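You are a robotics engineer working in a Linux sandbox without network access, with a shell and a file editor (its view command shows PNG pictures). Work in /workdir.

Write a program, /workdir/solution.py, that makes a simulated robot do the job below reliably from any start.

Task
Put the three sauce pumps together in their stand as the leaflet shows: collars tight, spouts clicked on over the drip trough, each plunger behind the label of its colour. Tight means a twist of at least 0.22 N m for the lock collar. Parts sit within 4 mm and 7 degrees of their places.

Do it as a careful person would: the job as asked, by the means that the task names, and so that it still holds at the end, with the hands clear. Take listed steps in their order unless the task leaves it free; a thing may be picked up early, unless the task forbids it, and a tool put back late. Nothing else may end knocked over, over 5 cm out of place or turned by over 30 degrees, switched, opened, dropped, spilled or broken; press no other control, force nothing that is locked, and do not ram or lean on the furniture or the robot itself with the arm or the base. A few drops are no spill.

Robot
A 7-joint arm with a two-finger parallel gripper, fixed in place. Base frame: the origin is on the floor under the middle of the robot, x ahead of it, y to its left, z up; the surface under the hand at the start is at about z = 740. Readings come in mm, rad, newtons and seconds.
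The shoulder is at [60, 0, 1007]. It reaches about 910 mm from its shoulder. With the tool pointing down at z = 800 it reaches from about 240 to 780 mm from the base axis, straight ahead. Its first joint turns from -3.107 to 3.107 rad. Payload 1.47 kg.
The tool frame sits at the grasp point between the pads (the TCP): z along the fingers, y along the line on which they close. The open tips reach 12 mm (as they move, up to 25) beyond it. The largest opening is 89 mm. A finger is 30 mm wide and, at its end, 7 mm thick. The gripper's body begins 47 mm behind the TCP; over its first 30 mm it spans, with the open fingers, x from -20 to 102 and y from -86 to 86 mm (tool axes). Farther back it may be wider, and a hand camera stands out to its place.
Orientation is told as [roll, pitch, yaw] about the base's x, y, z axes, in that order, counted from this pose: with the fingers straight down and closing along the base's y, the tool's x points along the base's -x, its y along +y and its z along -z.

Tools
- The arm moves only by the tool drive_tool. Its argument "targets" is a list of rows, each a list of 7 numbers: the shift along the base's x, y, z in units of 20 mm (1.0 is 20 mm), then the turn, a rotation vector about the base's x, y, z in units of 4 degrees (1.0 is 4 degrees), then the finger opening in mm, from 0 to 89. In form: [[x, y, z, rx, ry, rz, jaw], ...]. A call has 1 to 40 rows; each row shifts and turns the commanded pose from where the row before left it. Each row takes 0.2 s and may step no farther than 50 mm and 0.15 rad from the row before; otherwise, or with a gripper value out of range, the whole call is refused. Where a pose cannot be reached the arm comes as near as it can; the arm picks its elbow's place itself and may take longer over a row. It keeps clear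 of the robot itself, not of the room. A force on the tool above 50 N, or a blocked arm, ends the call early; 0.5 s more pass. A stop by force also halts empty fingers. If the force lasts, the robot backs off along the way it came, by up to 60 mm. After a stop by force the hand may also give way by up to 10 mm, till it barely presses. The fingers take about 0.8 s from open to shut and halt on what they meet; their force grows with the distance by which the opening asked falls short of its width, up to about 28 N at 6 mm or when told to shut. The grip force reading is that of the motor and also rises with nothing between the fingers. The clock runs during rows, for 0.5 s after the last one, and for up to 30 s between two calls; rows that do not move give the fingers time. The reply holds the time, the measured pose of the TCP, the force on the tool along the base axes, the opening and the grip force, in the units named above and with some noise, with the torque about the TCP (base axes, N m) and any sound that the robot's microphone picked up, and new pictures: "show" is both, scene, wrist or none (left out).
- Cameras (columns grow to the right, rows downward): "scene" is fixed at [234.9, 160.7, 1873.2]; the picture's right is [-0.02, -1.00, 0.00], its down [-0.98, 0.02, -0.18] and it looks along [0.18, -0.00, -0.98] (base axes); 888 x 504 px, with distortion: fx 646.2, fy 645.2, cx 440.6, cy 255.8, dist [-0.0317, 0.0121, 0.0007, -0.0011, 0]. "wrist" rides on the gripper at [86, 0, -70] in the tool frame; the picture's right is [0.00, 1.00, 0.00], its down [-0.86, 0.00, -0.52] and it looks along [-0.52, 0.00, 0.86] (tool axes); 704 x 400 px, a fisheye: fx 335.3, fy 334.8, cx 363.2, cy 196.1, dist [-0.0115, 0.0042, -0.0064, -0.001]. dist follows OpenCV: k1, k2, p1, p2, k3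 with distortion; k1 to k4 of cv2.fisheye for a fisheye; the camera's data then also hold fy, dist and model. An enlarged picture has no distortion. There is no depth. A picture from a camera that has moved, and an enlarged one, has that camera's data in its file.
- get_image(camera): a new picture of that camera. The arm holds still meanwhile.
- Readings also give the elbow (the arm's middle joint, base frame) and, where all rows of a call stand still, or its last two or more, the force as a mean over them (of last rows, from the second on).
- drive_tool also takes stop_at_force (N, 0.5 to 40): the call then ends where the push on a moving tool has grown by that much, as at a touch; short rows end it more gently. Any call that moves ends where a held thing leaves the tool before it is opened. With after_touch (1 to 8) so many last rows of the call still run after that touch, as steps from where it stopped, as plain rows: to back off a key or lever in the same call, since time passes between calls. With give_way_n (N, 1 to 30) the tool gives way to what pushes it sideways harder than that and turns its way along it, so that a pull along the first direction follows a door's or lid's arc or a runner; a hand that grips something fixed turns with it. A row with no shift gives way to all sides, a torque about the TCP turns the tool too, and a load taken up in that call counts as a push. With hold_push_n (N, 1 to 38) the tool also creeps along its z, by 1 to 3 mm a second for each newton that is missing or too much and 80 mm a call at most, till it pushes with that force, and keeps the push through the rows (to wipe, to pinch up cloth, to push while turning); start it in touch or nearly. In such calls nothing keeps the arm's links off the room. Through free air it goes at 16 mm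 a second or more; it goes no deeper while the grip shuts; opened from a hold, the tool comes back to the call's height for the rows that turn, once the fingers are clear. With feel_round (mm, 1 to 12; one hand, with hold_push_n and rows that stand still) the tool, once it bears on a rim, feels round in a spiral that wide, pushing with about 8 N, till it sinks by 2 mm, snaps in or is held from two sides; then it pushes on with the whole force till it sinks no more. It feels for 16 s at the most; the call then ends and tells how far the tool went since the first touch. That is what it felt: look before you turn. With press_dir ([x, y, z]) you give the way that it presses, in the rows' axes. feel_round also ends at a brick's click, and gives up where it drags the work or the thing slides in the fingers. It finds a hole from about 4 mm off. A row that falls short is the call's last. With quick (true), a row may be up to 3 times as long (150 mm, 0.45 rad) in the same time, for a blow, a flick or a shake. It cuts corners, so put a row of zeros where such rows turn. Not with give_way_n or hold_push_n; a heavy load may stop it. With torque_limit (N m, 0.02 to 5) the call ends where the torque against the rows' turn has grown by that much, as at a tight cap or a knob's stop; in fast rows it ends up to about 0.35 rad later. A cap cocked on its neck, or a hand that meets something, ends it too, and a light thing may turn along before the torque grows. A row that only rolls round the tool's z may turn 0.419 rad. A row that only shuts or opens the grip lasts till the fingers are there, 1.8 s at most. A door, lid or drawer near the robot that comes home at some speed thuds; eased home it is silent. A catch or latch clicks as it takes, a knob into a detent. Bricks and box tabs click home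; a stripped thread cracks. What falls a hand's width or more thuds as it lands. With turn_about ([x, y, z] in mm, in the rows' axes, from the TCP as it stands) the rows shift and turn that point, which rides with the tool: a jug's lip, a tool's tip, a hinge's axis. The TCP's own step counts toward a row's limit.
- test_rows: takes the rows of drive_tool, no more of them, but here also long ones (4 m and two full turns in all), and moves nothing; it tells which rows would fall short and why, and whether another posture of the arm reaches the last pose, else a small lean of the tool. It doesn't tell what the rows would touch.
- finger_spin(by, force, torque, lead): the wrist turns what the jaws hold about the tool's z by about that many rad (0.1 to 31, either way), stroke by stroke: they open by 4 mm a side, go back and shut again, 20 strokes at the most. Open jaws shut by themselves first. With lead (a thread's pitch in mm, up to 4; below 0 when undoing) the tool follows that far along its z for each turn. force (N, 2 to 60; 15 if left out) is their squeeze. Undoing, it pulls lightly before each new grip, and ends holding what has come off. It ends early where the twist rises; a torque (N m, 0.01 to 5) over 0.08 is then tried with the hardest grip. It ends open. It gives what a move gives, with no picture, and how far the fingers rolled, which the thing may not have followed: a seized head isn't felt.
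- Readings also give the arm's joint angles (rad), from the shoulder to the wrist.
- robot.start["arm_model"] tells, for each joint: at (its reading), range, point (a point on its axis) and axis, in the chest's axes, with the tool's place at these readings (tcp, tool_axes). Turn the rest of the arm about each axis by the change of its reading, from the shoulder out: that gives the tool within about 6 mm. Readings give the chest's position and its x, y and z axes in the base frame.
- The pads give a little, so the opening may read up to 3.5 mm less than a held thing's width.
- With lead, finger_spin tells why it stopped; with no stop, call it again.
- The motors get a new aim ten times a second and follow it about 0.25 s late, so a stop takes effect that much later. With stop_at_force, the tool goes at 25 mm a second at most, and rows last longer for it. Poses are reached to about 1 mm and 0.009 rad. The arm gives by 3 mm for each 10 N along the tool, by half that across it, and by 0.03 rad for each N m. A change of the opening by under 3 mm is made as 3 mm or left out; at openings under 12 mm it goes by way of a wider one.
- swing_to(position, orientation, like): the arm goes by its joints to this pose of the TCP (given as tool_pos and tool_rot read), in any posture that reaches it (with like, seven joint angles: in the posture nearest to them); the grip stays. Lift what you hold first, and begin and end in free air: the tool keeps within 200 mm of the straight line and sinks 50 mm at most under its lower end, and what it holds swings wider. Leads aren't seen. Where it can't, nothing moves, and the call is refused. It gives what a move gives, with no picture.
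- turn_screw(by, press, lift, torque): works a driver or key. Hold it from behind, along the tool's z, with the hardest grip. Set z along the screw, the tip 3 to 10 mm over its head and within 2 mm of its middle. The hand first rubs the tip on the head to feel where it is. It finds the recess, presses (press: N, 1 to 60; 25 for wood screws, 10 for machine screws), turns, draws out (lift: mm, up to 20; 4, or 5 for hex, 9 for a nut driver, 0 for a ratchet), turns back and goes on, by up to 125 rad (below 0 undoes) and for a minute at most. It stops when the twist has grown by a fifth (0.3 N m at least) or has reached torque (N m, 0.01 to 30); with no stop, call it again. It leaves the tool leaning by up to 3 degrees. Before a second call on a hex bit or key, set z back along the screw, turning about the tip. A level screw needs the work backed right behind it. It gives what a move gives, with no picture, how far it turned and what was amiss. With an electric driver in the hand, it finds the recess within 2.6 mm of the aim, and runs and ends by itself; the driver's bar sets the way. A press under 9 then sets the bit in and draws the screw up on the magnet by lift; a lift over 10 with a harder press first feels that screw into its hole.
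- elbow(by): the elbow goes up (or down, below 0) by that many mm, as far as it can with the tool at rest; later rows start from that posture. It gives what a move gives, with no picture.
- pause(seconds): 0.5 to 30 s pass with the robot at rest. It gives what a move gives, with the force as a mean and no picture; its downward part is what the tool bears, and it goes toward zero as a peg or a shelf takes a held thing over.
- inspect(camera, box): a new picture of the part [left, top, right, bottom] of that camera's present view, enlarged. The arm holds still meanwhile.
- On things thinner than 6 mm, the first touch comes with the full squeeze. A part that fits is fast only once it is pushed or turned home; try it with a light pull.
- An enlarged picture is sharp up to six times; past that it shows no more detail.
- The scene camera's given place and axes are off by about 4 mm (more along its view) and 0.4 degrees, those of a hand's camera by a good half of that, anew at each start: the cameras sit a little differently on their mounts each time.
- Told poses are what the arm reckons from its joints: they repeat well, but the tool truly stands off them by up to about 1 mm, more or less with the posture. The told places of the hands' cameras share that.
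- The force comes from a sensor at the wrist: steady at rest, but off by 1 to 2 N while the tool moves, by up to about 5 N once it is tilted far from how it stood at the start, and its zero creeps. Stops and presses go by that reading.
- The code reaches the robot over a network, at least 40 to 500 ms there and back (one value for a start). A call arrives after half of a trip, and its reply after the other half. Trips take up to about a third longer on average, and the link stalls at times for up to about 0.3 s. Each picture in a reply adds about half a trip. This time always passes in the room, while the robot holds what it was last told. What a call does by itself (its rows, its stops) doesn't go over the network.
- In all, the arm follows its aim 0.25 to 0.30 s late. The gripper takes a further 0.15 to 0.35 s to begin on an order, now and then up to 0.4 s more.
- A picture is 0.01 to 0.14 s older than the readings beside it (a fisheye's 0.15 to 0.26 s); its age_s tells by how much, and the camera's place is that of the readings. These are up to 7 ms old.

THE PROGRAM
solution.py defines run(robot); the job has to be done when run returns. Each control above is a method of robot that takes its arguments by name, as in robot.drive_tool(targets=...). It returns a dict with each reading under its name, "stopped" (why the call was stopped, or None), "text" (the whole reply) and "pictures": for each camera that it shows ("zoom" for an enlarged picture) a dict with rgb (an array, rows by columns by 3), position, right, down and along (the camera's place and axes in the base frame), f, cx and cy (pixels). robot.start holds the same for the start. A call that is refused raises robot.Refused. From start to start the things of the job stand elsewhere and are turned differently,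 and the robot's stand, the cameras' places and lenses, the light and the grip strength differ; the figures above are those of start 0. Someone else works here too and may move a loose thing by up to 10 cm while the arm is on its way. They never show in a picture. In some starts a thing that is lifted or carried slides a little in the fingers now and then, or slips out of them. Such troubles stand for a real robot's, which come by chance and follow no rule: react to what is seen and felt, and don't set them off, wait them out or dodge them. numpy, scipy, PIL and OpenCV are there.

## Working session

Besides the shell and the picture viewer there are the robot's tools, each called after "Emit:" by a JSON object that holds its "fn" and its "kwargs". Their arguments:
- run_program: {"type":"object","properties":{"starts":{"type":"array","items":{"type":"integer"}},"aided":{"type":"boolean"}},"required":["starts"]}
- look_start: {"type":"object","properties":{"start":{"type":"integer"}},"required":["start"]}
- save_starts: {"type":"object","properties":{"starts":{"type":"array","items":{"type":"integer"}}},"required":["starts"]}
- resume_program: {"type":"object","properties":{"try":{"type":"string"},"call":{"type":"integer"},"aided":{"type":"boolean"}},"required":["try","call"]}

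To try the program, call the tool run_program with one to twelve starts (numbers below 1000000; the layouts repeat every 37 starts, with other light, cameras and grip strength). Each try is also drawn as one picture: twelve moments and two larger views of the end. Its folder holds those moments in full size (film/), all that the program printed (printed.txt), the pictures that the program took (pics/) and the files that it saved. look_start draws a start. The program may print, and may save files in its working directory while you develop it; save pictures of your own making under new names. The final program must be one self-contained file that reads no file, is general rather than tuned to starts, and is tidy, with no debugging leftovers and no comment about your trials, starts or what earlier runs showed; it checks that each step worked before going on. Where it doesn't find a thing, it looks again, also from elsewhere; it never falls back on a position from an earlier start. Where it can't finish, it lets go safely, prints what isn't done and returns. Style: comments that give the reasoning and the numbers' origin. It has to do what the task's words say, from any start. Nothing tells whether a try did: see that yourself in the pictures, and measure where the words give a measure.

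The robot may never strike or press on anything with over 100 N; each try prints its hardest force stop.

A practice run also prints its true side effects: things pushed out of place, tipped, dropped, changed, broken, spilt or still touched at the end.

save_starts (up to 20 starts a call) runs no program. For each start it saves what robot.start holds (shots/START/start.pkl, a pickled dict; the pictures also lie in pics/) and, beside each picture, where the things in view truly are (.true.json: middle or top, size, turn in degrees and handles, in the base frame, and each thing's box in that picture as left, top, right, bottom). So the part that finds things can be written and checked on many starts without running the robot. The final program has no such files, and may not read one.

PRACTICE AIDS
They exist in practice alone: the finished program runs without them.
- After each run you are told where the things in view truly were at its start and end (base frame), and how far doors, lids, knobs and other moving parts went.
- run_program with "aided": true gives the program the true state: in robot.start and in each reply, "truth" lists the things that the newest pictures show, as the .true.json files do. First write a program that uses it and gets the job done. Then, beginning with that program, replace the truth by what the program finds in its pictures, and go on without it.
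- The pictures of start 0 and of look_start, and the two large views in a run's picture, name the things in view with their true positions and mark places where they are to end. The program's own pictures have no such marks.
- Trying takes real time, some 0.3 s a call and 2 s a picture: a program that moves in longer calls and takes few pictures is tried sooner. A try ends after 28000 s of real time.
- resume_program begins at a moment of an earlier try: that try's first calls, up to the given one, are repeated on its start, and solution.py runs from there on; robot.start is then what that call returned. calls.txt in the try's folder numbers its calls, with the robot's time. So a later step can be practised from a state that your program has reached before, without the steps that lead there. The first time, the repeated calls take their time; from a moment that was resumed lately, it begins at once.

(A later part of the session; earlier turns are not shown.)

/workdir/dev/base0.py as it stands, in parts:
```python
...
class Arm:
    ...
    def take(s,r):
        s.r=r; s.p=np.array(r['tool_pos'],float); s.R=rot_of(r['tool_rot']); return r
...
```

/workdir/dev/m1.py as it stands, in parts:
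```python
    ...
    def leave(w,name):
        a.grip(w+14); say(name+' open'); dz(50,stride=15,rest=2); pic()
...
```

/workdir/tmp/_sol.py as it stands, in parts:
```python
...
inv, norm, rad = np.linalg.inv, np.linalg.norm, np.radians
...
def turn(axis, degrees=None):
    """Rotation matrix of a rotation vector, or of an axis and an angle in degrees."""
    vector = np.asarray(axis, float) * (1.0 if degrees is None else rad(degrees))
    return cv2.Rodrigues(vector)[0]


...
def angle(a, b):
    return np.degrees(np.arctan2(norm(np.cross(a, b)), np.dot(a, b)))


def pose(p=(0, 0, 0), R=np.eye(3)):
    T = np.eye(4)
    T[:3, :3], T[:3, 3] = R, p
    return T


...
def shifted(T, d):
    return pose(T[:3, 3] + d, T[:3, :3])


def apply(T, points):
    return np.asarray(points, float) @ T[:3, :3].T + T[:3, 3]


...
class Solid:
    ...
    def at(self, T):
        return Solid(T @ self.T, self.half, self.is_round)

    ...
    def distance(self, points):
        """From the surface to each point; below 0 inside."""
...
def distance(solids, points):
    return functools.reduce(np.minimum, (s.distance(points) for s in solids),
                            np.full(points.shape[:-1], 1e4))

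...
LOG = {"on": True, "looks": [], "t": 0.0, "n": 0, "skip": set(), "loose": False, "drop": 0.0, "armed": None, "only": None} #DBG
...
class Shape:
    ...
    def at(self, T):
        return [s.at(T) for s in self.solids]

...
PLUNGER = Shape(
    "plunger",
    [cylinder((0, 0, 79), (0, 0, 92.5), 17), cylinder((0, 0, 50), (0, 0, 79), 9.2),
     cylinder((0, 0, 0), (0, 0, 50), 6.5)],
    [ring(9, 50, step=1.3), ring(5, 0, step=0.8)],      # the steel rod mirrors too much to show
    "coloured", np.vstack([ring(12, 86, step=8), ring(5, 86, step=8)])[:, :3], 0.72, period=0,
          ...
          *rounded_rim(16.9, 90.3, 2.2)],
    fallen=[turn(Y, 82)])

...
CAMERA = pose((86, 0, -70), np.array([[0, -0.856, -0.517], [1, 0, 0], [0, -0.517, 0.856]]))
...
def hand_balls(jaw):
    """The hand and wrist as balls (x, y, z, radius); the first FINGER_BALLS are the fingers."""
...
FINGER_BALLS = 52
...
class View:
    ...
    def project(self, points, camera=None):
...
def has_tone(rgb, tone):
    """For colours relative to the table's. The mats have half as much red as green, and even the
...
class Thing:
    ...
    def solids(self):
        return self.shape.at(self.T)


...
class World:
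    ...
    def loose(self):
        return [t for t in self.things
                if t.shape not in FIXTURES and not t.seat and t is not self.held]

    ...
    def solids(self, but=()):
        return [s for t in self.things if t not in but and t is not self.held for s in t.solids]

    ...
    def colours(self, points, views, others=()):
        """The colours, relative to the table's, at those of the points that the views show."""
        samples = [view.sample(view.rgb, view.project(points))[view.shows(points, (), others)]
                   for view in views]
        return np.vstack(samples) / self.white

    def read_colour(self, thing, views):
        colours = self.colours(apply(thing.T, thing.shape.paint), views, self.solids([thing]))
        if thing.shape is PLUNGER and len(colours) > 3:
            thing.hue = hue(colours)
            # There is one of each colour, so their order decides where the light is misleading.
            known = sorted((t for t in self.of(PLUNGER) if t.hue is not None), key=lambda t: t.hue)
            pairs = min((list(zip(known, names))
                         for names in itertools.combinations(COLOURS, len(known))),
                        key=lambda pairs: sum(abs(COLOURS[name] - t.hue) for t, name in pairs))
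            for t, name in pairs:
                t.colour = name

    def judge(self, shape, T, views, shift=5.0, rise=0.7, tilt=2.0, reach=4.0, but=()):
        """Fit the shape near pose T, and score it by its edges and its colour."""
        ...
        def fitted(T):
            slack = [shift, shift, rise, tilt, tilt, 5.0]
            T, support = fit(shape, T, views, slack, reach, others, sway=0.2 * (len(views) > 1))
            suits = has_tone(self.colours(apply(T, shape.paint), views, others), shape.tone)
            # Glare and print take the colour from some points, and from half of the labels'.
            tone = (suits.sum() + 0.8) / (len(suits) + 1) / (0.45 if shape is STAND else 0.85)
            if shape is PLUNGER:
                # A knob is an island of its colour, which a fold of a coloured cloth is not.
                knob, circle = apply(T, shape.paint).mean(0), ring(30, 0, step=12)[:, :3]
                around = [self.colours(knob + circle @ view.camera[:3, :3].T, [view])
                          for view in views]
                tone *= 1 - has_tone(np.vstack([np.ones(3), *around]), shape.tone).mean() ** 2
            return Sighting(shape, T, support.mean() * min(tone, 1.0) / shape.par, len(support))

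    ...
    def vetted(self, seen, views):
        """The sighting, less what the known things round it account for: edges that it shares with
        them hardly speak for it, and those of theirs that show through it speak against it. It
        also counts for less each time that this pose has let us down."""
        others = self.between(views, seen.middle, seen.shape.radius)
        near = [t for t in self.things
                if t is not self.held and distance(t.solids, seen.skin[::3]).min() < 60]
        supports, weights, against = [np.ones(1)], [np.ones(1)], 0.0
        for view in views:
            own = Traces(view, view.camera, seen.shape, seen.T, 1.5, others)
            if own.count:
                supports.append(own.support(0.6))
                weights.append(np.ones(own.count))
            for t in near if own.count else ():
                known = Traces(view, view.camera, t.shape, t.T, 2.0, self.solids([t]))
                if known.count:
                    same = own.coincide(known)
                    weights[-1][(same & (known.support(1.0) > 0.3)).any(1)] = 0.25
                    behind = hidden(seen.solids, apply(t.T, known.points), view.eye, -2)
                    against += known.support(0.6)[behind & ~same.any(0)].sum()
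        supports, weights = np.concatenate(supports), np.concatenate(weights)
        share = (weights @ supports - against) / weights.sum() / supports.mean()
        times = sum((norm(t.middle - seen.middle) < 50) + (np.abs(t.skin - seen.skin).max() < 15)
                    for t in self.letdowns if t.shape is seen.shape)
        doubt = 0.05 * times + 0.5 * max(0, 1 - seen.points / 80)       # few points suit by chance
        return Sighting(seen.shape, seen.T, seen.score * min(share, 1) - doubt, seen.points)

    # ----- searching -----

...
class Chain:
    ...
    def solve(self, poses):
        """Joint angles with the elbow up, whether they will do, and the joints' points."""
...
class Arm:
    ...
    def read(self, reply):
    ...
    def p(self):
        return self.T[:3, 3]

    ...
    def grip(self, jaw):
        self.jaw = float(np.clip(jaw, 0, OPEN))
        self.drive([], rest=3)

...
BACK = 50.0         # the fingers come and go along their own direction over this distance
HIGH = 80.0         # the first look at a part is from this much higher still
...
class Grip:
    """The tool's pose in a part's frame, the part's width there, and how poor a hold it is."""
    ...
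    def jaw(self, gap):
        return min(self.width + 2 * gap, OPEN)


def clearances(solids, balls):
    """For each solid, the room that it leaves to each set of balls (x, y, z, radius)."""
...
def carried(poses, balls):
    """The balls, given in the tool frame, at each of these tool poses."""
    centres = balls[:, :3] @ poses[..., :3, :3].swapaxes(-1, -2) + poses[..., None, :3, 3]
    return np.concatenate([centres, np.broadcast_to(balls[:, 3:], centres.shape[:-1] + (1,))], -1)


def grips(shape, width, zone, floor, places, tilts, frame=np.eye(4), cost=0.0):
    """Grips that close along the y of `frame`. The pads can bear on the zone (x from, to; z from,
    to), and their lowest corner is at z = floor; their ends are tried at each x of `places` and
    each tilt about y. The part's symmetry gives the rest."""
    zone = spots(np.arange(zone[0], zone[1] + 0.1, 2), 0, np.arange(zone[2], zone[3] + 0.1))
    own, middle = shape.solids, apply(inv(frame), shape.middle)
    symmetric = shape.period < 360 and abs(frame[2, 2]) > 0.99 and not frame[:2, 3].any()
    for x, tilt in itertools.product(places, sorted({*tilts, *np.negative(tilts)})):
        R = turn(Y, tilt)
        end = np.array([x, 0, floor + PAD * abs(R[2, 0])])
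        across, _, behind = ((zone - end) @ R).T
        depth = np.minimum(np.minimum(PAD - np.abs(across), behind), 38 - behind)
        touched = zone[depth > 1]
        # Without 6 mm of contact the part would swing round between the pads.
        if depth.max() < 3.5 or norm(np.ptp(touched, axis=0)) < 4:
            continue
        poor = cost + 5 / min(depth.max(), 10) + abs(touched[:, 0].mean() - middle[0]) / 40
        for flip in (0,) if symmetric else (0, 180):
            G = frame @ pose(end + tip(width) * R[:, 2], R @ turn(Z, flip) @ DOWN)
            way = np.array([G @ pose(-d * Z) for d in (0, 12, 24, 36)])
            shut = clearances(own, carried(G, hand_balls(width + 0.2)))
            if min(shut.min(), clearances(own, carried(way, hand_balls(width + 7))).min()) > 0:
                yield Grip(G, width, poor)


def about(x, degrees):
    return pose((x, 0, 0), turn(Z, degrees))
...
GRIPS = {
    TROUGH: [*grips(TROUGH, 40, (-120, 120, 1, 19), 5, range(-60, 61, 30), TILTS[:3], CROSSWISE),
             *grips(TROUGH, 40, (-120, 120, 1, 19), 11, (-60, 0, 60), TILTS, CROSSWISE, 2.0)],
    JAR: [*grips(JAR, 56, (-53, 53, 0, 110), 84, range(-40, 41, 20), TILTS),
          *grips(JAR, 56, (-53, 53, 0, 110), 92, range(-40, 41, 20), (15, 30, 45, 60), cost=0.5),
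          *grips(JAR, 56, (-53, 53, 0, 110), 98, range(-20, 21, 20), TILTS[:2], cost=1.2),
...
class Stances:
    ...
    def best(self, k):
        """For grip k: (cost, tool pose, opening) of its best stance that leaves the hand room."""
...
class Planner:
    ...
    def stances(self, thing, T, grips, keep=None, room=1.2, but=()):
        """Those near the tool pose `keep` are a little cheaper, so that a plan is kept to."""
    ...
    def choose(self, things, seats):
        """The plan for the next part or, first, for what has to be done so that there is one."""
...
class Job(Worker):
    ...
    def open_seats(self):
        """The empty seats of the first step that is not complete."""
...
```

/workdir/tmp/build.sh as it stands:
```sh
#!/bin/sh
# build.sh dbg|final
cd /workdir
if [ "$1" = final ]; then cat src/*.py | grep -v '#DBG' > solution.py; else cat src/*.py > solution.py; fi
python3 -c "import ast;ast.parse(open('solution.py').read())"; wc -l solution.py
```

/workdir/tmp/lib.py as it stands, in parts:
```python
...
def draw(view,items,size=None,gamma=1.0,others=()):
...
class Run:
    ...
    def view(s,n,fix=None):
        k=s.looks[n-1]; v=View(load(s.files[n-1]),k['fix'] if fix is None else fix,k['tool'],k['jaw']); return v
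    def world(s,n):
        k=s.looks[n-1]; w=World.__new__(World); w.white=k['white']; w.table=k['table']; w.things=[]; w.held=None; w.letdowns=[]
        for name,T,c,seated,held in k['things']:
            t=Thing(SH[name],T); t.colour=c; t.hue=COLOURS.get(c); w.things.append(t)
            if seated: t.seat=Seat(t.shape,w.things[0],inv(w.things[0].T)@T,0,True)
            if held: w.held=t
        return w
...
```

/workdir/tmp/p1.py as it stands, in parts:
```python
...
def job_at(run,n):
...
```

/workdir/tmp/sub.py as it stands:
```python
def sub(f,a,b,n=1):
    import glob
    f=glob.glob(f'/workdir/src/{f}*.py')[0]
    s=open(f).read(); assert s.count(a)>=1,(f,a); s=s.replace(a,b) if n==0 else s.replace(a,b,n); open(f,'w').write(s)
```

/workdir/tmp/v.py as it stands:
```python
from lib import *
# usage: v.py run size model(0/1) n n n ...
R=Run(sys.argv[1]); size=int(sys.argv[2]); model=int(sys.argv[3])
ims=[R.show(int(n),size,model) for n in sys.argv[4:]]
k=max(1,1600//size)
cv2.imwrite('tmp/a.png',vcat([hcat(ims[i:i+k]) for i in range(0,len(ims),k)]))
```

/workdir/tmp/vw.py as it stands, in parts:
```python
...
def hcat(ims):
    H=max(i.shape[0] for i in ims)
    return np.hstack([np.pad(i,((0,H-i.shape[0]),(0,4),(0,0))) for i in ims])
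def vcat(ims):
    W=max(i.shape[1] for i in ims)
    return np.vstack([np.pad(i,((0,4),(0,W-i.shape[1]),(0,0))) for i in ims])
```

```bash
cd /workdir; cat tmp/p1.py tmp/cases.py; grep -h -A12 "plan barrel \[[0-9.]*, [0-9.]*, 75" runs/019_start20[14]/log.txt | grep -v "  arm" | cut -c1-170; grep -h -A9 "plan brown plunger \[6" runs/019_start181/log.txt | grep -v "  arm" | cut -c1-170
```

```text
from lib import *
import time
def job_at(run,n):
    st=int(run.split('start')[1]); d=pickle.load(open(f'/workdir/shots/{st%37}/start.pkl','rb'))
    class R:
        start=d
        class Refused(Exception): pass
    j=Job(R); r=Run(run); j.world=W=r.world(n); W.held=None
    # restore seats
    stand=W.of(STAND)[0]
    for shape,under,places,depth in STEPS:
        for t in W.of(shape):
            if t.seat:
                best=min(((b,p) for b in W.of(under) for p in places),key=lambda bp:norm(apply(bp[0].T,bp[1])-t.T[:3,3]))
                t.seat=Seat(shape,best[0],pose(best[1]),depth,True); t.fast=shape in (COLLAR,SPOUT)
    j.labels=['red','yellow','brown']; j.planner=Planner(j.arm.chain,W)
    return j
if __name__=='__main__':
  for run,n in (('018_start166',81),('018_start163',82),('018_start174',69)):
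    j=job_at(run,n); W=j.world; P=j.planner
    sp=[t for t in W.loose() if t.shape is SPOUT][0]; seat=j.open_seats()[0]
    print(run,sp.middle,seat.T[:3,3],[ (t.name,t.middle.round()) for t in W.of(PLUNGER)])
    G=GRIPS[SPOUT]
    takes=P.stances(sp,sp.T,G); leaves=P.stances(sp,seat.T,G)
    for k,g in enumerate(G):
        def lim(st):
            tool=st.tools[k,0]; b=carried(tool[None],hand_balls(g.jaw(3.5)))[0]; b[FINGER_BALLS:,3]+=3.5
            o=[]
            for t in W.things:
                if t is sp: continue
                r=np.array([s.distance(b[:,:3])-b[:,3] for s in t.solids]); o.append((round(r.min(),1),t.name,int(r.min(0).argmin())))
            return min(o)
        print(k,g.G[:3,3].round(),g.G[:3,2].round(2),g.G[:3,0].round(2),'take',round(takes.costs[k,0],1),round(takes.best(k)[0],1),lim(takes),'leave',round(leaves.costs[k,0],1),round(leaves.best(k)[0],1),lim(leaves))
from lib import *
import time
# run, last picture, number of pictures, place, shape, true middle (None: not there), true tilt
CASES=[('014_start76',30,3,(267.8,451.7),LID,(246,493,808),90),
('014_start76',41,3,(204,455),LID,(246,493,808),90),
('014_start80',73,3,(488.5,159.4),SPOUT,(484,154,762),28),
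('014_start96',15,3,(607.8,70),TROUGH,(622,113,758),0),
('014_start96',20,3,(604.7,170.9),PLUNGER,(557,179,758),82),
('014_start96',36,3,(557,178),PLUNGER,(557,179,758),82),
('014_start90',13,3,(329,478),JAR,None,0),
('014_start85',15,3,(80,314),TROUGH,None,0),
('014_start85',22,3,(557.6,189.7),PLUNGER,(559,192,760),82),
('014_start96',10,3,(137,755),JAR,(135,751,801),6),
('014_start90',10,3,(778,333),BARREL,(777,331,754),87),
('016_start142',21,3,(474,-20),JAR,(482,1,833),0),
('016_start144',11,1,(104,961),PLUNGER,None,0),
('016_start144',16,3,(654,195),PLUNGER,(654,195,760),82),
]
def setup(c):
    run,n,k,place,shape,true,tilt=c
    R=Run(run); V=[R.view(i) for i in range(n-k+1,n+1)]; W=R.world(n)
    if len(W.of(shape))==COUNTS[shape]:
        W.things.remove(min((t for t in W.of(shape) if not t.seat),key=lambda t:norm(t.middle[:2]-place)))
    W.held=None
    return W,V,[Chart(v,W.white,np.array([*place,TABLE]),200) for v in V]
if __name__=='__main__':
    S.LOG['on']=False
    for i in map(int,sys.argv[1:]):
        c=CASES[i]; W,V,C=setup(c); t=time.time(); got=[]
        admit=W.admit
        def spy(sightings,views,least):
            got[:]=sightings; return admit(sightings,views,least)
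        W.admit=spy; n=len(W.things); W0=list(W.things)
        W.scour(c[4],C,[])
        f=W.things[n:]; W.things=W0
        print(i,c[0],c[4].name,'%.0fs'%(time.time()-t),'FOUND' if f else 'none',*[(x.middle.round().tolist(),round(angle(x.T[:3,2],Z))) for x in f],'true',c[5],c[6])
        seen=[]
        for s in sorted(got,key=lambda s:-s.worth):
            if any(np.abs(s.skin-o.skin).max()<4 for o in seen): continue
            seen.append(s); ok=c[5] is not None and norm(s.middle-c[5])<9 and abs(angle(s.T[:3,2],Z)-c[6])<15
            if len(seen)<=4 or ok: print('    ','*' if ok else ' ',s.middle.round(),round(angle(s.T[:3,2],Z)),'score %.2f n %d worth %.1f'%(s.score,s.points,s.worth),'vet %.2f'%W.vetted(s,V).score if hasattr(W,'vetted') else '',W.overlaps(s.shape,s.T),W.borne(s.shape,s.T,6))
[451 p47] plan barrel [777.2, 330.7, 753.9] REST [140.4, 459.4, 758.9] 87.23 cost 3.41 w 24 38.0 lean 18 18 twist 30 51
[461 p48] refined barrel 0.96 [776.7, 329.6, 754.3] [-0.5, -1.1, 0.4] 87.27
[466 p49] refined barrel 0.93 [776.6, 329.8, 754.6] [-0.1, 0.2, 0.3] 87.1
[476 p49] gripped [-0.4, 0.2, -0.6] 23.6 [0.4, -0.4, -0.2]
[491 p50] load barrel 1.0 1.0 [0.7, -0.7, -1.1] [0.2, -0.0, -0.2]
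[500 p50] lowered [0.6, 0.4, 1.2] [0.3, -0.5, 0.8]
[503 p51] plan barrel [92.9, 503.3, 763.0] final [473.9, 376.1, 767.1] 0.0 cost 8.45 w 24 38.0 lean 28 60 twist 43 68
[508 p52] refined barrel 0.98 [93.3, 501.9, 762.0] [0.4, -1.5, -0.9] 87.47
[513 p53] refined barrel 1.04 [93.3, 502.2, 762.4] [0.0, 0.4, 0.3] 87.42
[522 p53] gripped [0.3, 0.7, -0.0] 23.2 [-1.0, -0.4, 0.5]
[531 p54] load barrel 1.03 1.03 [1.1, -0.2, 0.1] [0.0, 0.6, 0.0]
[531 p54] base lid 0.0 [0.0, 0.0, 0.0] 0.0
--
[455 p44] plan barrel [676.1, 309.0, 752.9] REST [104.1, 437.4, 759.1] 87.38 cost 3.19 w 24 38.0 lean 18 18 twist 45 48
[466 p45] refined barrel 0.98 [675.3, 307.8, 753.8] [-0.9, -1.2, 0.9] 87.11
[472 p46] refined barrel 0.99 [675.1, 307.5, 753.9] [-0.2, -0.3, 0.1] 86.95
[482 p46] gripped [-0.1, 0.0, -0.1] 24.2 [1.0, 0.2, -0.4]
[492 p47] load barrel 0.83 0.99 [2.4, -0.4, 0.4] [0.0, 0.3, -0.0]
[500 p47] lowered [-0.1, 0.1, 0.1] [0.6, -0.5, 0.9]
[504 p48] plan barrel [57.1, 482.5, 762.6] final [440.6, 326.6, 766.4] 0.0 cost 8.52 w 24 38.0 lean 27 60 twist 39 -59
[511 p49] refined barrel 0.99 [59.5, 481.4, 762.2] [2.4, -1.1, -0.4] 87.66
[516 p50] refined barrel 1.04 [58.8, 481.5, 762.3] [-0.7, 0.1, 0.1] 87.57
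[526 p50] gripped [-0.1, 0.3, 0.7] 23.0 [-1.1, 0.7, -0.1]
[536 p51] load barrel 1.05 1.05 [0.2, 0.2, 0.5] [-0.2, 0.9, -0.1]
[536 p51] base lid 0.0 [0.0, 0.0, 0.0] 0.0
--
[553 p52] plan barrel [801.3, 305.3, 752.9] REST [104.1, 437.4, 759.1] 87.38 cost 3.88 w 24 38.0 lean 17 18 twist 23 48
[565 p53] refined barrel 0.95 [801.4, 305.0, 754.5] [0.1, -0.3, 1.6] 87.23
[570 p54] refined barrel 0.96 [800.5, 305.3, 754.0] [-0.9, 0.3, -0.5] 86.99
[580 p54] gripped [-0.0, 0.3, -0.1] 24.2 [0.4, 0.6, -0.4]
[594 p54] TROUBLE the barrel slipped out of the fingers
[612 p57] sits? lid 0.0 [0.0, 0.0, 0.0] 0.0 0.0
[612 p57] sits? drip trough 1.15 [2.2, -0.2, -1.6] 0.98 0.74
[612 p57] sits? barrel 0.0 [0.0, 0.0, 0.0] 0.0 0.0
[612 p57] sits? barrel 0.0 [0.0, 0.0, 0.0] 0.0 0.0
[612 p57] sits? barrel 0.0 [0.0, 0.0, 0.0] 0.0 0.0
[612 p57] found barrel [212.9, 506.1, 760.5] 85.72 0.95
[612 p57] examined [110.5, 475.6, 816.7] missing [] 411.86
[1224 p90] plan brown plunger [649.3, 197.2, 760.3] REST [496.7, 133.3, 754.6] 81.87 cost 2.07 w 13.5 27.5 lean 9 8 twist 90 36
[1238 p91] refined brown plunger 1.08 [648.9, 195.5, 759.5] [-0.4, -1.6, -0.8] 82.43
[1244 p92] refined brown plunger 0.88 [649.4, 195.0, 759.7] [0.5, -0.5, 0.2] 82.69
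[1255 p92] gripped [-0.0, -0.6, 0.0] 15.1 [0.3, 0.0, 0.7]
[1262 p93] load brown plunger 1.05 1.05 [-0.4, -0.5, 1.9] [1.8, -0.1, 0.5]
[1273 p93] lowered [0.7, -0.4, -3.8] [0.1, -0.3, 1.9]
[1277 p94] plan brown plunger [525.7, 105.2, 759.7] final [468.8, 365.8, 847.3] 0.0 cost 7.42 w 34 48.0 lean 38 45 twist -53 36
[1284 p95] refined brown plunger 1.21 [525.3, 107.4, 759.8] [-0.4, 2.1, 0.1] 82.09
[1290 p96] refined brown plunger 1.26 [526.0, 106.6, 760.9] [0.7, -0.8, 1.0] 82.1
```

```bash
cd /workdir; python3 tmp/v.py 019_start196 530 1 148 162 163 164 165 166
```

```text
(no output)
```

View /workdir/tmp/a.png

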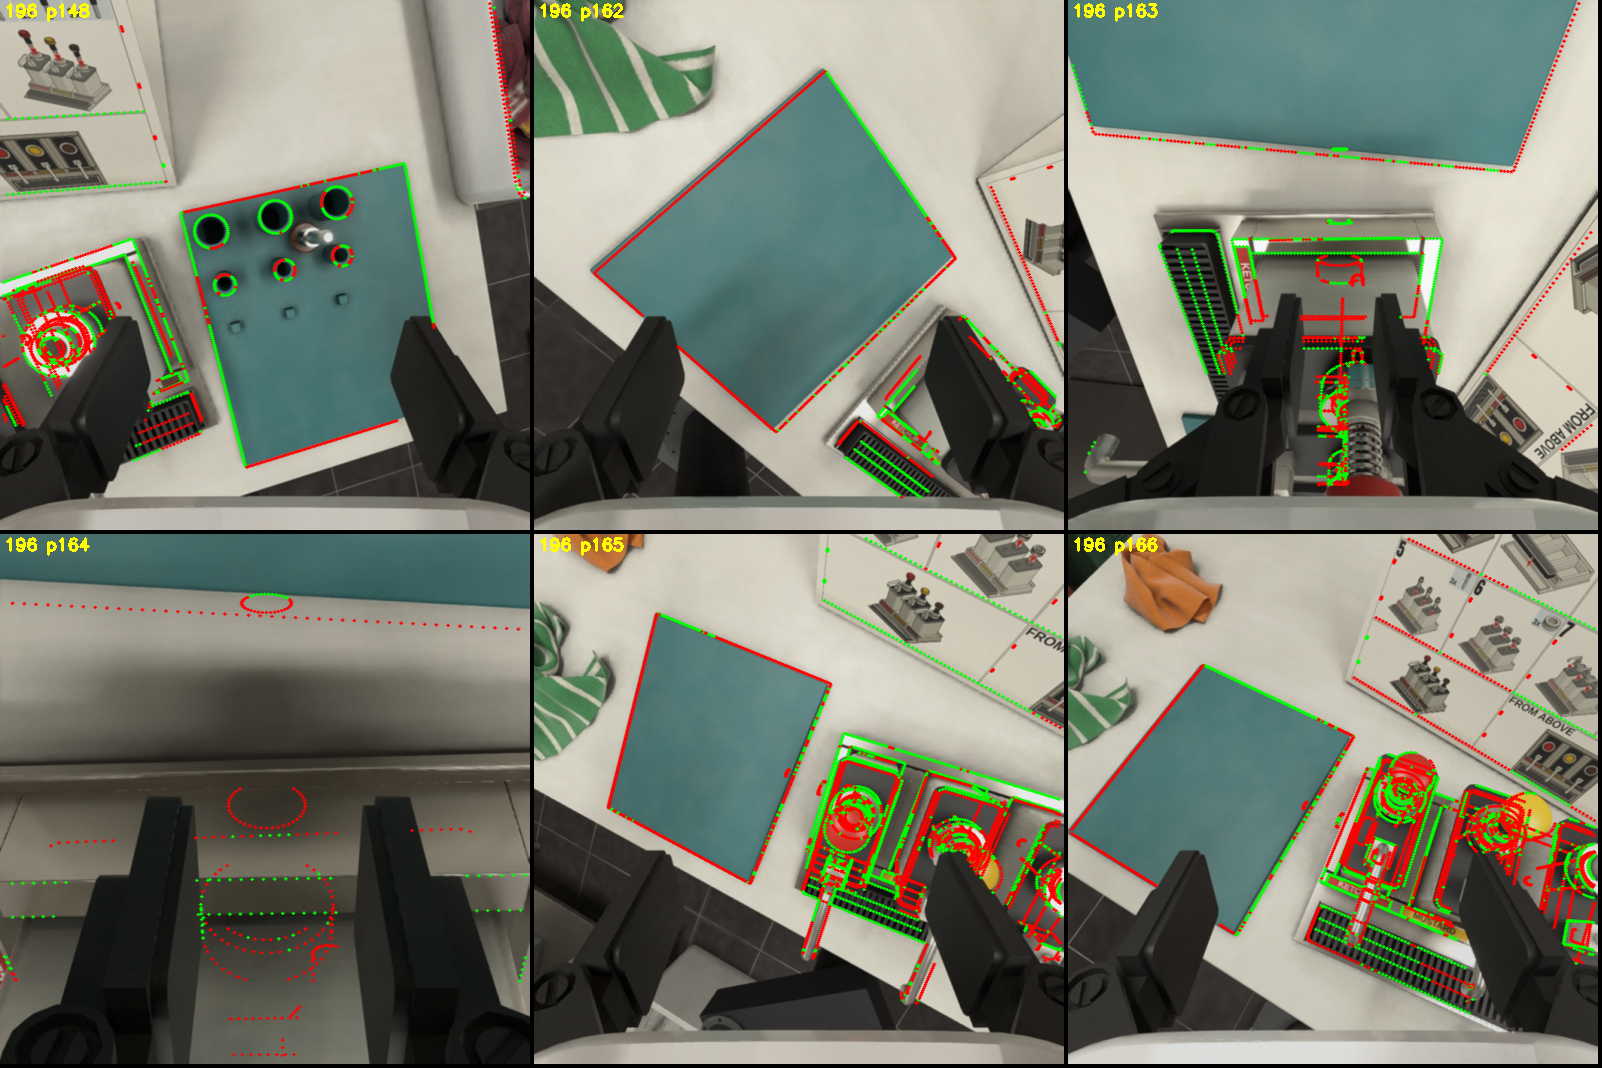

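```bash
cd /workdir; cat tmp/sub.py; cat > tmp/e3.py <<'E'
from sub import sub
sub('20_','''    fallen=[turn(Y, 82)])''','''    fallen=[turn(Y, 82), turn(Y, 180)])''')
sub('40_','''        doubt = 0.05 * times + 0.5 * max(0, 1 - seen.points / 80)       # few points suit by chance
''','''        doubt = 0.05 * times + 0.5 * max(0, 1 - seen.points / 80)       # few points suit by chance
        if len(self.colours(apply(seen.T, seen.shape.paint), views, others)) < 4:
            doubt += 0.5                                                # its colour is not in sight
''')
sub('55_','''            shut = clearances(own, carried(G, hand_balls(width + 0.2)))
            if min(shut.min(), clearances(own, carried(way, hand_balls(width + 7))).min()) > 0:
                yield Grip(G, width, poor)
''','''            shut = clearances(own, carried(G, hand_balls(width + 0.2)))
            # Seen from over its knob, a plunger hides its own rod and the barrel under it.
            blind = shape is PLUNGER and angle(apply(G, CAMERA[:3, 3]) - end, Z) < 22
            if min(shut.min(), clearances(own, carried(way, hand_balls(width + 7))).min()) > 0:
                yield Grip(G, width, poor + 12 * blind)
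''')
E
cd tmp; python3 e3.py; ./build.sh dbg; cat > p2.py <<'E'
from p1 import *
S.LOG['on']=False
for k,g in enumerate(GRIPS[PLUNGER]): print(k,g.G[:3,3].round(),round(angle(g.G[:3,2],-Z)),round(angle(apply(g.G,CAMERA[:3,3])-(0,0,86),Z)),round(g.cost,1))
for run,n in (('019_start196',90),('019_start188',111),('019_start188',122),('019_start188',137),('019_start181',94)):
    j=job_at(run,n+1); W=j.world; P=j.planner
    th=[t for t in W.loose() if t.shape is PLUNGER]; seats=j.open_seats()
    t=time.time(); p=P.choose(th,seats)
    print(run,n,p.thing.name,p.seat.final,'cost %.1f'%p.cost,'lean',round(angle(p.take[:3,2],-Z)),round(angle(p.leave[:3,2],-Z)),'off-axis',round(angle(apply(p.grip.G,CAMERA[:3,3])-(0,0,86),Z)),'%.0fs'%(time.time()-t))
E
python3 p2.py
python3 - <<'E'
import re
s=open('cases.py').read()
s=s.replace("('016_start144',16,3,(654,195),PLUNGER,(654,195,760),82),\n","('016_start144',16,3,(654,195),PLUNGER,(654,195,760),82),\n('019_start196',101,3,(571,207),PLUNGER,(580,235,794),180),\n('019_start196',104,3,(507,175),PLUNGER,(580,235,794),180),\n('019_start196',162,3,(72,612),PLUNGER,None,0),\n('019_start196',148,3,(522,265),PLUNGER,(580,235,794),180),\n")
open('cases.py','w').write(s)
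E
python3 cases.py 14 15 16 17
```

```text
def sub(f,a,b,n=1):
    import glob
    f=glob.glob(f'/workdir/src/{f}*.py')[0]
    s=open(f).read(); assert s.count(a)>=1,(f,a); s=s.replace(a,b) if n==0 else s.replace(a,b,n); open(f,'w').write(s)
2445 solution.py
0 [-14.   0. 102.] 15 62 1.0
1 [-8.  0. 99.] 0 48 0.7
2 [ -2.   0. 102.] 15 32 0.5
3 [  4.   0. 104.] 30 16 12.5
4 [  9.   0. 103.] 45 1 12.6
5 [-12.   0. 104.] 30 74 0.9
6 [ -6.   0. 102.] 15 60 0.5
7 [ 0.  0. 99.] 0 46 0.5
8 [  6.   0. 102.] 15 29 0.5
9 [ 12.   0. 104.] 30 13 12.9
10 [ -9.   0. 103.] 45 87 0.6
11 [ -4.   0. 104.] 30 73 0.5
12 [  2.   0. 102.] 15 58 0.5
13 [ 8.  0. 99.] 0 43 0.7
14 [ 14.   0. 102.] 15 25 1.0
15 [ 9.  0. 94.] 45 1 13.5
16 [13.  0. 91.] 60 15 13.5
17 [16.  0. 87.] 75 31 1.5
18 [-21.   0.  94.] 45 91 2.1
19 [13.  0. 94.] 45 1 13.5
20 [17.  0. 91.] 60 17 13.6
21 [20.  0. 87.] 75 32 1.8
22 [-21.   0.  91.] 60 105 2.0
23 [-17.   0.  94.] 45 92 1.7
24 [17.  0. 94.] 45 3 13.7
25 [21.  0. 91.] 60 19 14.0
26 [-20.   0.  87.] 75 120 1.8
27 [-17.   0.  91.] 60 106 1.6
28 [-13.   0.  94.] 45 92 1.5
29 [21.  0. 94.] 45 5 14.1
30 [-16.   0.  87.] 75 121 1.5
31 [-13.   0.  91.] 60 106 1.5
32 [-9.  0. 94.] 45 92 1.5
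019_start196 90 brown plunger True cost 11.6 lean 39 45 off-axis 91 1s
019_start188 111 red plunger True cost 8.8 lean 38 45 off-axis 92 1s
019_start188 122 brown plunger True cost 8.1 lean 52 30 off-axis 74 0s
019_start188 137 brown plunger True cost 8.7 lean 53 30 off-axis 74 0s
019_start181 94 brown plunger True cost 7.9 lean 53 30 off-axis 74 0s
14 019_start196 plunger 15s none true (580, 235, 794) 180
       [571. 247. 783.] 177 score 0.75 n 266 worth 6.3 vet 0.25 True True
       [415. 287. 764.] 72 score 0.84 n 120 worth 5.1 vet -0.22 True True
       [415. 285. 761.] 82 score 0.72 n 107 worth 3.7 vet -0.01 False True
       [581. 251. 780.] 157 score 0.55 n 287 worth 3.6 vet -0.02 True True
15 019_start196 plunger 17s none true (580, 235, 794) 180
       [572. 246. 782.] 179 score 0.71 n 334 worth 6.4 vet 0.21 True True
       [391. 313. 807.] 113 score 0.58 n 125 worth 2.7 vet 0.21 False True
       [346. 260. 779.] 73 score 0.57 n 121 worth 2.5 vet 0.18 False True
       [345. 247. 810.] 82 score 0.55 n 123 worth 2.4 vet 0.13 False False
16 019_start196 plunger 17s none true None 0
       [219. 465. 775.] 83 score 0.90 n 122 worth 5.6 vet -0.29 True True
       [200. 504. 761.] 82 score 0.79 n 137 worth 4.9 vet 0.25 True True
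       [201. 500. 756.] 78 score 0.87 n 98 worth 4.8 vet 0.32 True True
       [165. 412. 804.] 107 score 0.62 n 247 worth 4.2 vet 0.11 False True
17 019_start196 plunger 19s none true (580, 235, 794) 180
       [384. 309. 890.] 76 score 0.93 n 101 worth 5.3 vet 0.06 True True
       [569. 248. 779.] 179 score 0.69 n 216 worth 4.9 vet 0.19 True True
       [561. 251. 782.] 159 score 0.62 n 311 worth 4.7 vet 0.12 True True
       [494. 357. 747.] 81 score 0.72 n 156 worth 4.5 vet 0.19 True True
```

```bash
cd /workdir; cat tmp/lib.py | head -70
```

```text
import sys,glob,json,os,pickle,importlib.util
sys.path.insert(0,'/workdir/tmp')
import numpy as np, cv2
np.set_printoptions(precision=2,suppress=True,linewidth=200)
_src=''.join(open(f).read() for f in sorted(glob.glob('/workdir/src/*.py')))
open('/workdir/tmp/_sol.py','w').write(_src)
import _sol as S
from _sol import *
import vw
from vw import hcat,vcat,load
def draw(view,items,size=None,gamma=1.0,others=()):
    im=np.ascontiguousarray((255*(view.rgb[:,:,::-1]/255)**gamma).astype(np.uint8))
    k=1 if size is None else size/im.shape[1]
    if size: im=cv2.resize(im,None,fx=k,fy=k,interpolation=cv2.INTER_CUBIC if k>1 else cv2.INTER_AREA)
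    for shape,T in items:
        t=Traces(view,view.camera,shape,T,1.5,others)
        if not t.count: continue
        g,tr=t.nearest(np.zeros(t.count),0.6)
        for q,w in zip(t.pixels,tr):
            cv2.circle(im,tuple(int(round(((c+.5)*k-.5)*16)) for c in q),16,(0,255,0) if w>.4 else (0,0,255),-1,cv2.LINE_AA,4)
    return im
def rect(views,T,u,v,ur,vr,s,tick=10,gamma=1,o=(0,0,0)):
    """mean rectified picture in the frame T"""
    ims=[];us=np.arange(ur[0],ur[1],1/s); vs=np.arange(vr[1],vr[0],-1/s)
    P=apply(T,np.array(o,float)+us[None,:,None]*np.array(u,float)+vs[:,None,None]*np.array(v,float))
    acc=0;n=1e-6
    for w in views:
        q=w.project(P); m=w.within(q)[...,None]; acc=acc+m*w.sample(w.rgb,q); n=n+m
    im=np.ascontiguousarray((255*np.clip(acc/n/255,0,1)**gamma).astype(np.uint8)[:,:,::-1])
    ov=im.copy()
    tu=range(int(np.ceil(ur[0]/tick))*tick,int(ur[1])+1,tick); tv=range(int(np.ceil(vr[0]/tick))*tick,int(vr[1])+1,tick)
    for t in tu: x=int(round((t-ur[0])*s)); cv2.line(ov,(x,0),(x,im.shape[0]),(0,255,255),1)
    for t in tv: y=int(round((vr[1]-t)*s)); cv2.line(ov,(0,y),(im.shape[1],y),(0,255,255),1)
    im=cv2.addWeighted(im,.7,ov,.3,0)
    for t in tu: cv2.putText(im,str(t),(int((t-ur[0])*s)+1,12),0,.38,(0,0,255),1)
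    for t in tv: cv2.putText(im,str(t),(0,int((vr[1]-t)*s)-2),0,.38,(0,0,255),1)
    return im
def section(views,T,a,b,zs,out=(0,0,0),width=6,mn=.25):
    """edges crossing the line a-b (xy): for each, position along the line and height where the views agree"""
    a,b=np.array([*a,0.]),np.array([*b,0.]); L=norm(b-a); u=(b-a)/L; n=np.cross(Z,u)
    s=np.arange(0,L,.1); zs=np.arange(*zs,.25); acc=0;cnt=1e-6
    for w in views:
        P=a+s[None,:,None]*u+zs[:,None,None]*Z
        qs=[w.project(apply(T,P+k*n)) for k in np.linspace(-width/2,width/2,7)]
        pr=np.mean([w.sample(np.log(w.rgb+25),q) for q in qs],0); sc=w.focal[0]/norm(apply(T,a)-w.eye)
        g=norm(np.gradient(cv2.GaussianBlur(pr,(0,0),1.5,sigmaY=.01),axis=1),axis=-1)*10/sc; m=w.within(qs[3])
        acc=acc+m*g/(g+.06); cnt=cnt+m
    E=acc/cnt
    from scipy.ndimage import maximum_filter
    pk=(E==maximum_filter(E,(17,9)))&(E>mn)
    ax=np.argmax(np.abs(u))
    return sorted((round(float(a[ax]+s[j]*u[ax]),1),float(zs[i]),round(float(E[i,j]),2)) for i,j in zip(*np.nonzero(pk)))
def views_of(run,sel=None,jaw=89):
    fs=sorted(glob.glob(f'/workdir/runs/{run}/pics/*zoom.png'))
    if sel is not None: fs=fs[sel] if isinstance(sel,slice) else [f for f in fs if int(os.path.basename(f).split('_')[0]) in sel]
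    out=[]
    for f in fs:
        v=View(load(f),np.eye(4)); v.tool=v.told@inv(CAMERA); v.jaw=jaw; v.hand=[s.at(v.tool) for s in hand_solids(jaw)]; out.append(v)
    return out
SH={s.name:s for s in COUNTS}
class Run:
    def __init__(s,run):
        s.run=run; s.looks=pickle.load(open(f'/workdir/runs/{run}/looks.pkl','rb')); s.files=sorted(glob.glob(f'/workdir/runs/{run}/pics/*zoom.png'),key=lambda f:int(os.path.basename(f).split('_')[0]))
    def view(s,n,fix=None):
        k=s.looks[n-1]; v=View(load(s.files[n-1]),k['fix'] if fix is None else fix,k['tool'],k['jaw']); return v
    def world(s,n):
        k=s.looks[n-1]; w=World.__new__(World); w.white=k['white']; w.table=k['table']; w.things=[]; w.held=None; w.letdowns=[]
        for name,T,c,seated,held in k['things']:
            t=Thing(SH[name],T); t.colour=c; t.hue=COLOURS.get(c); w.things.append(t)
            if seated: t.seat=Seat(t.shape,w.things[0],inv(w.things[0].T)@T,0,True)
```

```bash
cd /workdir/tmp; cat > u1.py <<'E'
from lib import *
R=Run('019_start196'); W=R.world(101); V=[R.view(i) for i in (98,99,100,101)]
W.things=[t for t in W.things if not(t.shape is PLUNGER and not t.seat)]
T0=pose((571,247,748+92.5),turn(Y,180))
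for Ts in (T0,shifted(T0,-11*Z)):
  for vs in (V[1:],V):
    s=W.judge(PLUNGER,Ts,vs,6,0.7 if Ts is T0 else 6,8,5); print(s.middle,angle(s.T[:3,2],Z),s.score,s.points)
s0=W.judge(PLUNGER,T0,V[1:],6,0.7,8,5)
ims=[]
for T in (s0.T,s.T):
    row=[]
    for v in V:
        q=v.project(apply(T,PLUNGER.skin)); c=(q.min(0)+q.max(0))/2; r=np.ptp(q,axis=0).max()/2+15
        k=400/(2*r); im=draw(v,[(PLUNGER,T)],int(v.rgb.shape[1]*k)); M=np.float32([[1,0,200-c[0]*k],[0,1,200-c[1]*k]])
        row.append(cv2.warpAffine(im,M,(400,400)))
    ims.append(hcat(row))
cv2.imwrite('a.png',vcat(ims))
E
python3 u1.py
```

```text
[570.59 245.68 795.08] 179.18219810003228 0.3676049284367538 414
[570.16 245.86 795.52] 179.0943775586782 0.37549732642220635 541
[571.3  246.78 786.56] 178.15226171475396 0.7339121492900359 330
[570.43 246.57 784.07] 177.53771862097912 0.7605404737961288 335
```

View /workdir/tmp/a.png

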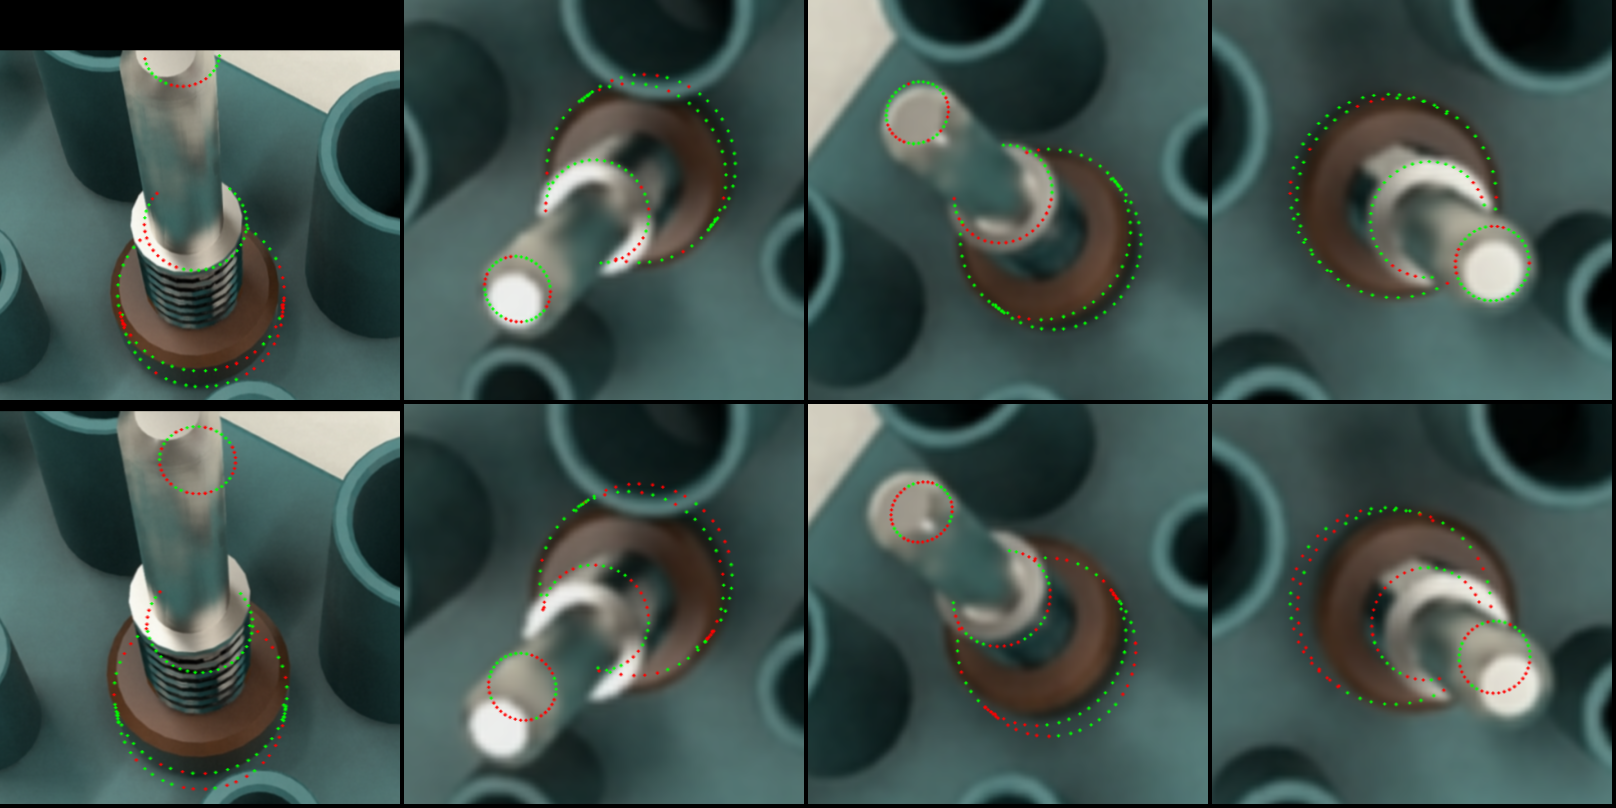

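```bash
cd /workdir/tmp; cat > e4.py <<'E'
from sub import sub
sub('40_','''    def read_colour(self, thing, views):
        colours = self.colours(apply(thing.T, thing.shape.paint), views, self.solids([thing]))
''','''    def paint(self, shape, T, views, others):
        """The colours at the shape's painted points. A plunger's steel can hide its own knob."""
        steel = shape.at(T)[1:] if shape is PLUNGER else []
        return self.colours(apply(T, shape.paint), views, others + steel)

    def read_colour(self, thing, views):
        colours = self.paint(thing.shape, thing.T, views, self.solids([thing]))
''')
sub('40_','has_tone(self.colours(apply(T, shape.paint), views, others), shape.tone)','has_tone(self.paint(shape, T, views, others), shape.tone)')
sub('40_','if len(self.colours(apply(seen.T, seen.shape.paint), views, others)) < 4:','if len(self.paint(seen.shape, seen.T, views, others)) < 4:')
E
python3 e4.py; sed -i 's/(580,235,794)/(571,246,795)/g' cases.py; python3 u1.py; python3 cases.py 14 15 16 17 | grep -v "^      " & python3 cases.py 4 5 8 12 13| grep -v "^      "; wait
```

```text
[570.59 245.68 795.08] 179.18219810003228 0.8168998409705641 414
[570.16 245.86 795.52] 179.0943775586782 0.8292232625157058 541
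[571.3  246.78 786.56] 178.15226171475396 0.7339121492900359 330
[570.43 246.57 784.07] 177.53771862097912 0.7605404737961288 335
14 019_start196 plunger 21s FOUND ([571.0, 246.0, 799.0], 179) true (571, 246, 795) 180
     * [571. 246. 799.] 179 score 0.84 n 418 worth 9.3 vet 0.84 False True
     * [571. 246. 795.] 179 score 0.82 n 413 worth 8.9 vet 0.82 False True
15 019_start196 plunger 20s FOUND ([569.0, 245.0, 797.0], 179) true (571, 246, 795) 180
     * [569. 245. 797.] 179 score 0.71 n 428 worth 7.2 vet 0.71 False True
16 019_start196 plunger 18s none true None 0
17 019_start196 plunger 20s FOUND ([570.0, 246.0, 796.0], 179) true (571, 246, 795) 180
     * [570. 246. 796.] 179 score 0.69 n 430 worth 6.9 vet 0.69 False True
4 014_start96 plunger 60s FOUND ([555.0, 179.0, 762.0], 84) true (557, 179, 758) 82
     * [555. 180. 757.] 83 score 0.83 n 244 worth 7.0 vet 0.83 True True
     * [555. 179. 762.] 84 score 0.79 n 298 worth 6.9 vet 0.77 False True
     * [556. 180. 760.] 82 score 0.78 n 281 worth 6.7 vet 0.77 False True
     * [558. 180. 764.] 89 score 0.76 n 291 worth 6.6 vet 0.75 False True
     * [556. 178. 764.] 90 score 0.75 n 293 worth 6.6 vet 0.73 False True
     * [557. 180. 759.] 82 score 0.76 n 274 worth 6.5 vet 0.76 False True
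     * [559. 181. 758.] 75 score 0.70 n 256 worth 5.4 vet 0.70 True True
     * [561. 186. 758.] 88 score 0.58 n 268 worth 3.9 vet 0.58 True True
5 014_start96 plunger 38s FOUND ([557.0, 181.0, 760.0], 82) true (557, 179, 758) 82
     * [556. 181. 752.] 82 score 0.91 n 234 worth 8.0 vet 0.91 True True
     * [557. 182. 754.] 72 score 0.82 n 231 worth 6.7 vet 0.82 True True
     * [557. 181. 760.] 82 score 0.77 n 278 worth 6.6 vet 0.77 False True
     * [557. 180. 760.] 82 score 0.75 n 287 worth 6.4 vet 0.75 False True
8 014_start85 plunger 32s FOUND ([556.0, 191.0, 760.0], 82) true (559, 192, 760) 82
     * [556. 194. 752.] 84 score 0.96 n 262 worth 9.1 vet 0.96 True True
     * [557. 194. 753.] 79 score 0.98 n 246 worth 9.0 vet 0.98 True True
     * [556. 193. 754.] 75 score 0.90 n 269 worth 8.4 vet 0.90 True True
     * [556. 191. 760.] 82 score 0.84 n 333 worth 8.3 vet 0.84 False True
     * [558. 191. 767.] 87 score 0.82 n 353 worth 8.3 vet 0.82 False True
     * [556. 191. 761.] 82 score 0.83 n 333 worth 8.2 vet 0.83 False True
     * [554. 191. 754.] 73 score 0.88 n 273 worth 8.2 vet 0.88 True True
     * [557. 193. 760.] 82 score 0.82 n 332 worth 8.0 vet 0.82 False True
12 016_start144 plunger 3s none true None 0
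13 016_start144 plunger 7s FOUND ([655.0, 192.0, 760.0], 82) true (654, 195, 760) 82
     * [655. 192. 758.] 81 score 0.94 n 280 worth 9.0 vet 0.94 True True
     * [655. 194. 756.] 81 score 0.93 n 276 worth 8.9 vet 0.92 True True
     * [654. 194. 760.] 82 score 0.80 n 310 worth 7.4 vet 0.79 False True
```

```bash
cd /workdir/tmp; cat > p3.py <<'E'
from p1 import *
S.LOG['on']=False
j=job_at('019_start180',22); W=j.world; P=j.planner
R=Run('019_start180'); k=R.looks[21]; tool=k['tool']
held=[t for t,kk in zip(W.things,k['things']) if kk[4]][0]
seat=j.open_seats()[0]; print(seat.T[:3,3], held.middle)
G=inv(held.T)@tool; print(G[:3,3], G[:3,2])
for d in ((0,0,0),(-1,-1,2),(0,1,0),(0,-1,0),(1,0,0),(-1,0,0),(0,0,2)):
    g=Grip(G@pose(-np.array(d,float)),56)
    st=P.stances(held,seat.T,[g],room=-1.0); print(d,st.costs,st.best(0)[0])
    for tool in st.tools[0]:
        b=carried(tool[None],hand_balls(g.jaw(3.5)))[0]; b[FINGER_BALLS:,3]+=3.5
        o=[]
        for t in W.things:
            if t is held: continue
            r=np.array([s.distance(b[:,:3])-b[:,3] for s in t.solids]); o.append((round(r.min(),1),t.name,int(r.min(0).argmin())))
        q,f,_=j.arm.chain.solve([tool,shifted(tool@pose(-BACK*Z),HIGH*Z)])
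        print('   ',min(o),f,q[:,[3,5,6]].round(2).tolist())
E
python3 p3.py
```

```text
[289.06 511.75 748.1 ] [289.8  511.02 862.39]
[ 10.81   0.   110.22] [-0.5   0.   -0.87]
(0, 0, 0) [[ inf 2.43]] 2.4270067284318766
    (np.float64(17.1), 'jar', 62) [ True False] [[0.87, 1.8, -2.88], [0.3, 2.22, -2.84]]
    (np.float64(17.3), 'jar', 52) [ True  True] [[2.28, 0.2, 1.07], [2.29, 0.49, 0.7]]
(-1, -1, 2) [[ inf 2.41]] 2.4115669605558194
    (np.float64(18.3), 'jar', 46) [ True False] [[0.86, 1.81, -2.88], [0.3, 2.23, -2.84]]
    (np.float64(16.3), 'jar', 23) [ True  True] [[2.28, 0.21, 1.06], [2.29, 0.5, 0.7]]
(0, 1, 0) [[ inf 2.42]] 2.422300972123662
    (np.float64(16.3), 'jar', 46) [ True False] [[0.87, 1.8, -2.89], [0.3, 2.22, -2.84]]
    (np.float64(18.0), 'jar', 52) [ True  True] [[2.28, 0.2, 1.08], [2.29, 0.49, 0.71]]
(0, -1, 0) [[ inf 2.43]] 2.431703266655515
    (np.float64(17.9), 'jar', 62) [ True False] [[0.87, 1.8, -2.88], [0.3, 2.22, -2.84]]
    (np.float64(16.3), 'jar', 23) [ True  True] [[2.28, 0.2, 1.07], [2.29, 0.49, 0.7]]
(1, 0, 0) [[ inf 2.43]] 2.4337715353324567
    (np.float64(16.8), 'jar', 62) [ True False] [[0.86, 1.81, -2.88], [0.3, 2.22, -2.84]]
    (np.float64(16.9), 'jar', 52) [ True  True] [[2.28, 0.2, 1.08], [2.29, 0.49, 0.71]]
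(-1, 0, 0) [[ inf 2.42]] 2.4202234771279585
    (np.float64(17.3), 'jar', 46) [ True False] [[0.88, 1.8, -2.88], [0.3, 2.22, -2.84]]
    (np.float64(17.3), 'jar', 23) [ True  True] [[2.28, 0.2, 1.07], [2.29, 0.49, 0.7]]
(0, 0, 2) [[ inf 2.41]] 2.4136779847186065
    (np.float64(17.3), 'jar', 46) [ True False] [[0.85, 1.81, -2.88], [0.3, 2.23, -2.84]]
    (np.float64(17.3), 'jar', 23) [ True  True] [[2.28, 0.21, 1.07], [2.29, 0.5, 0.7]]
```

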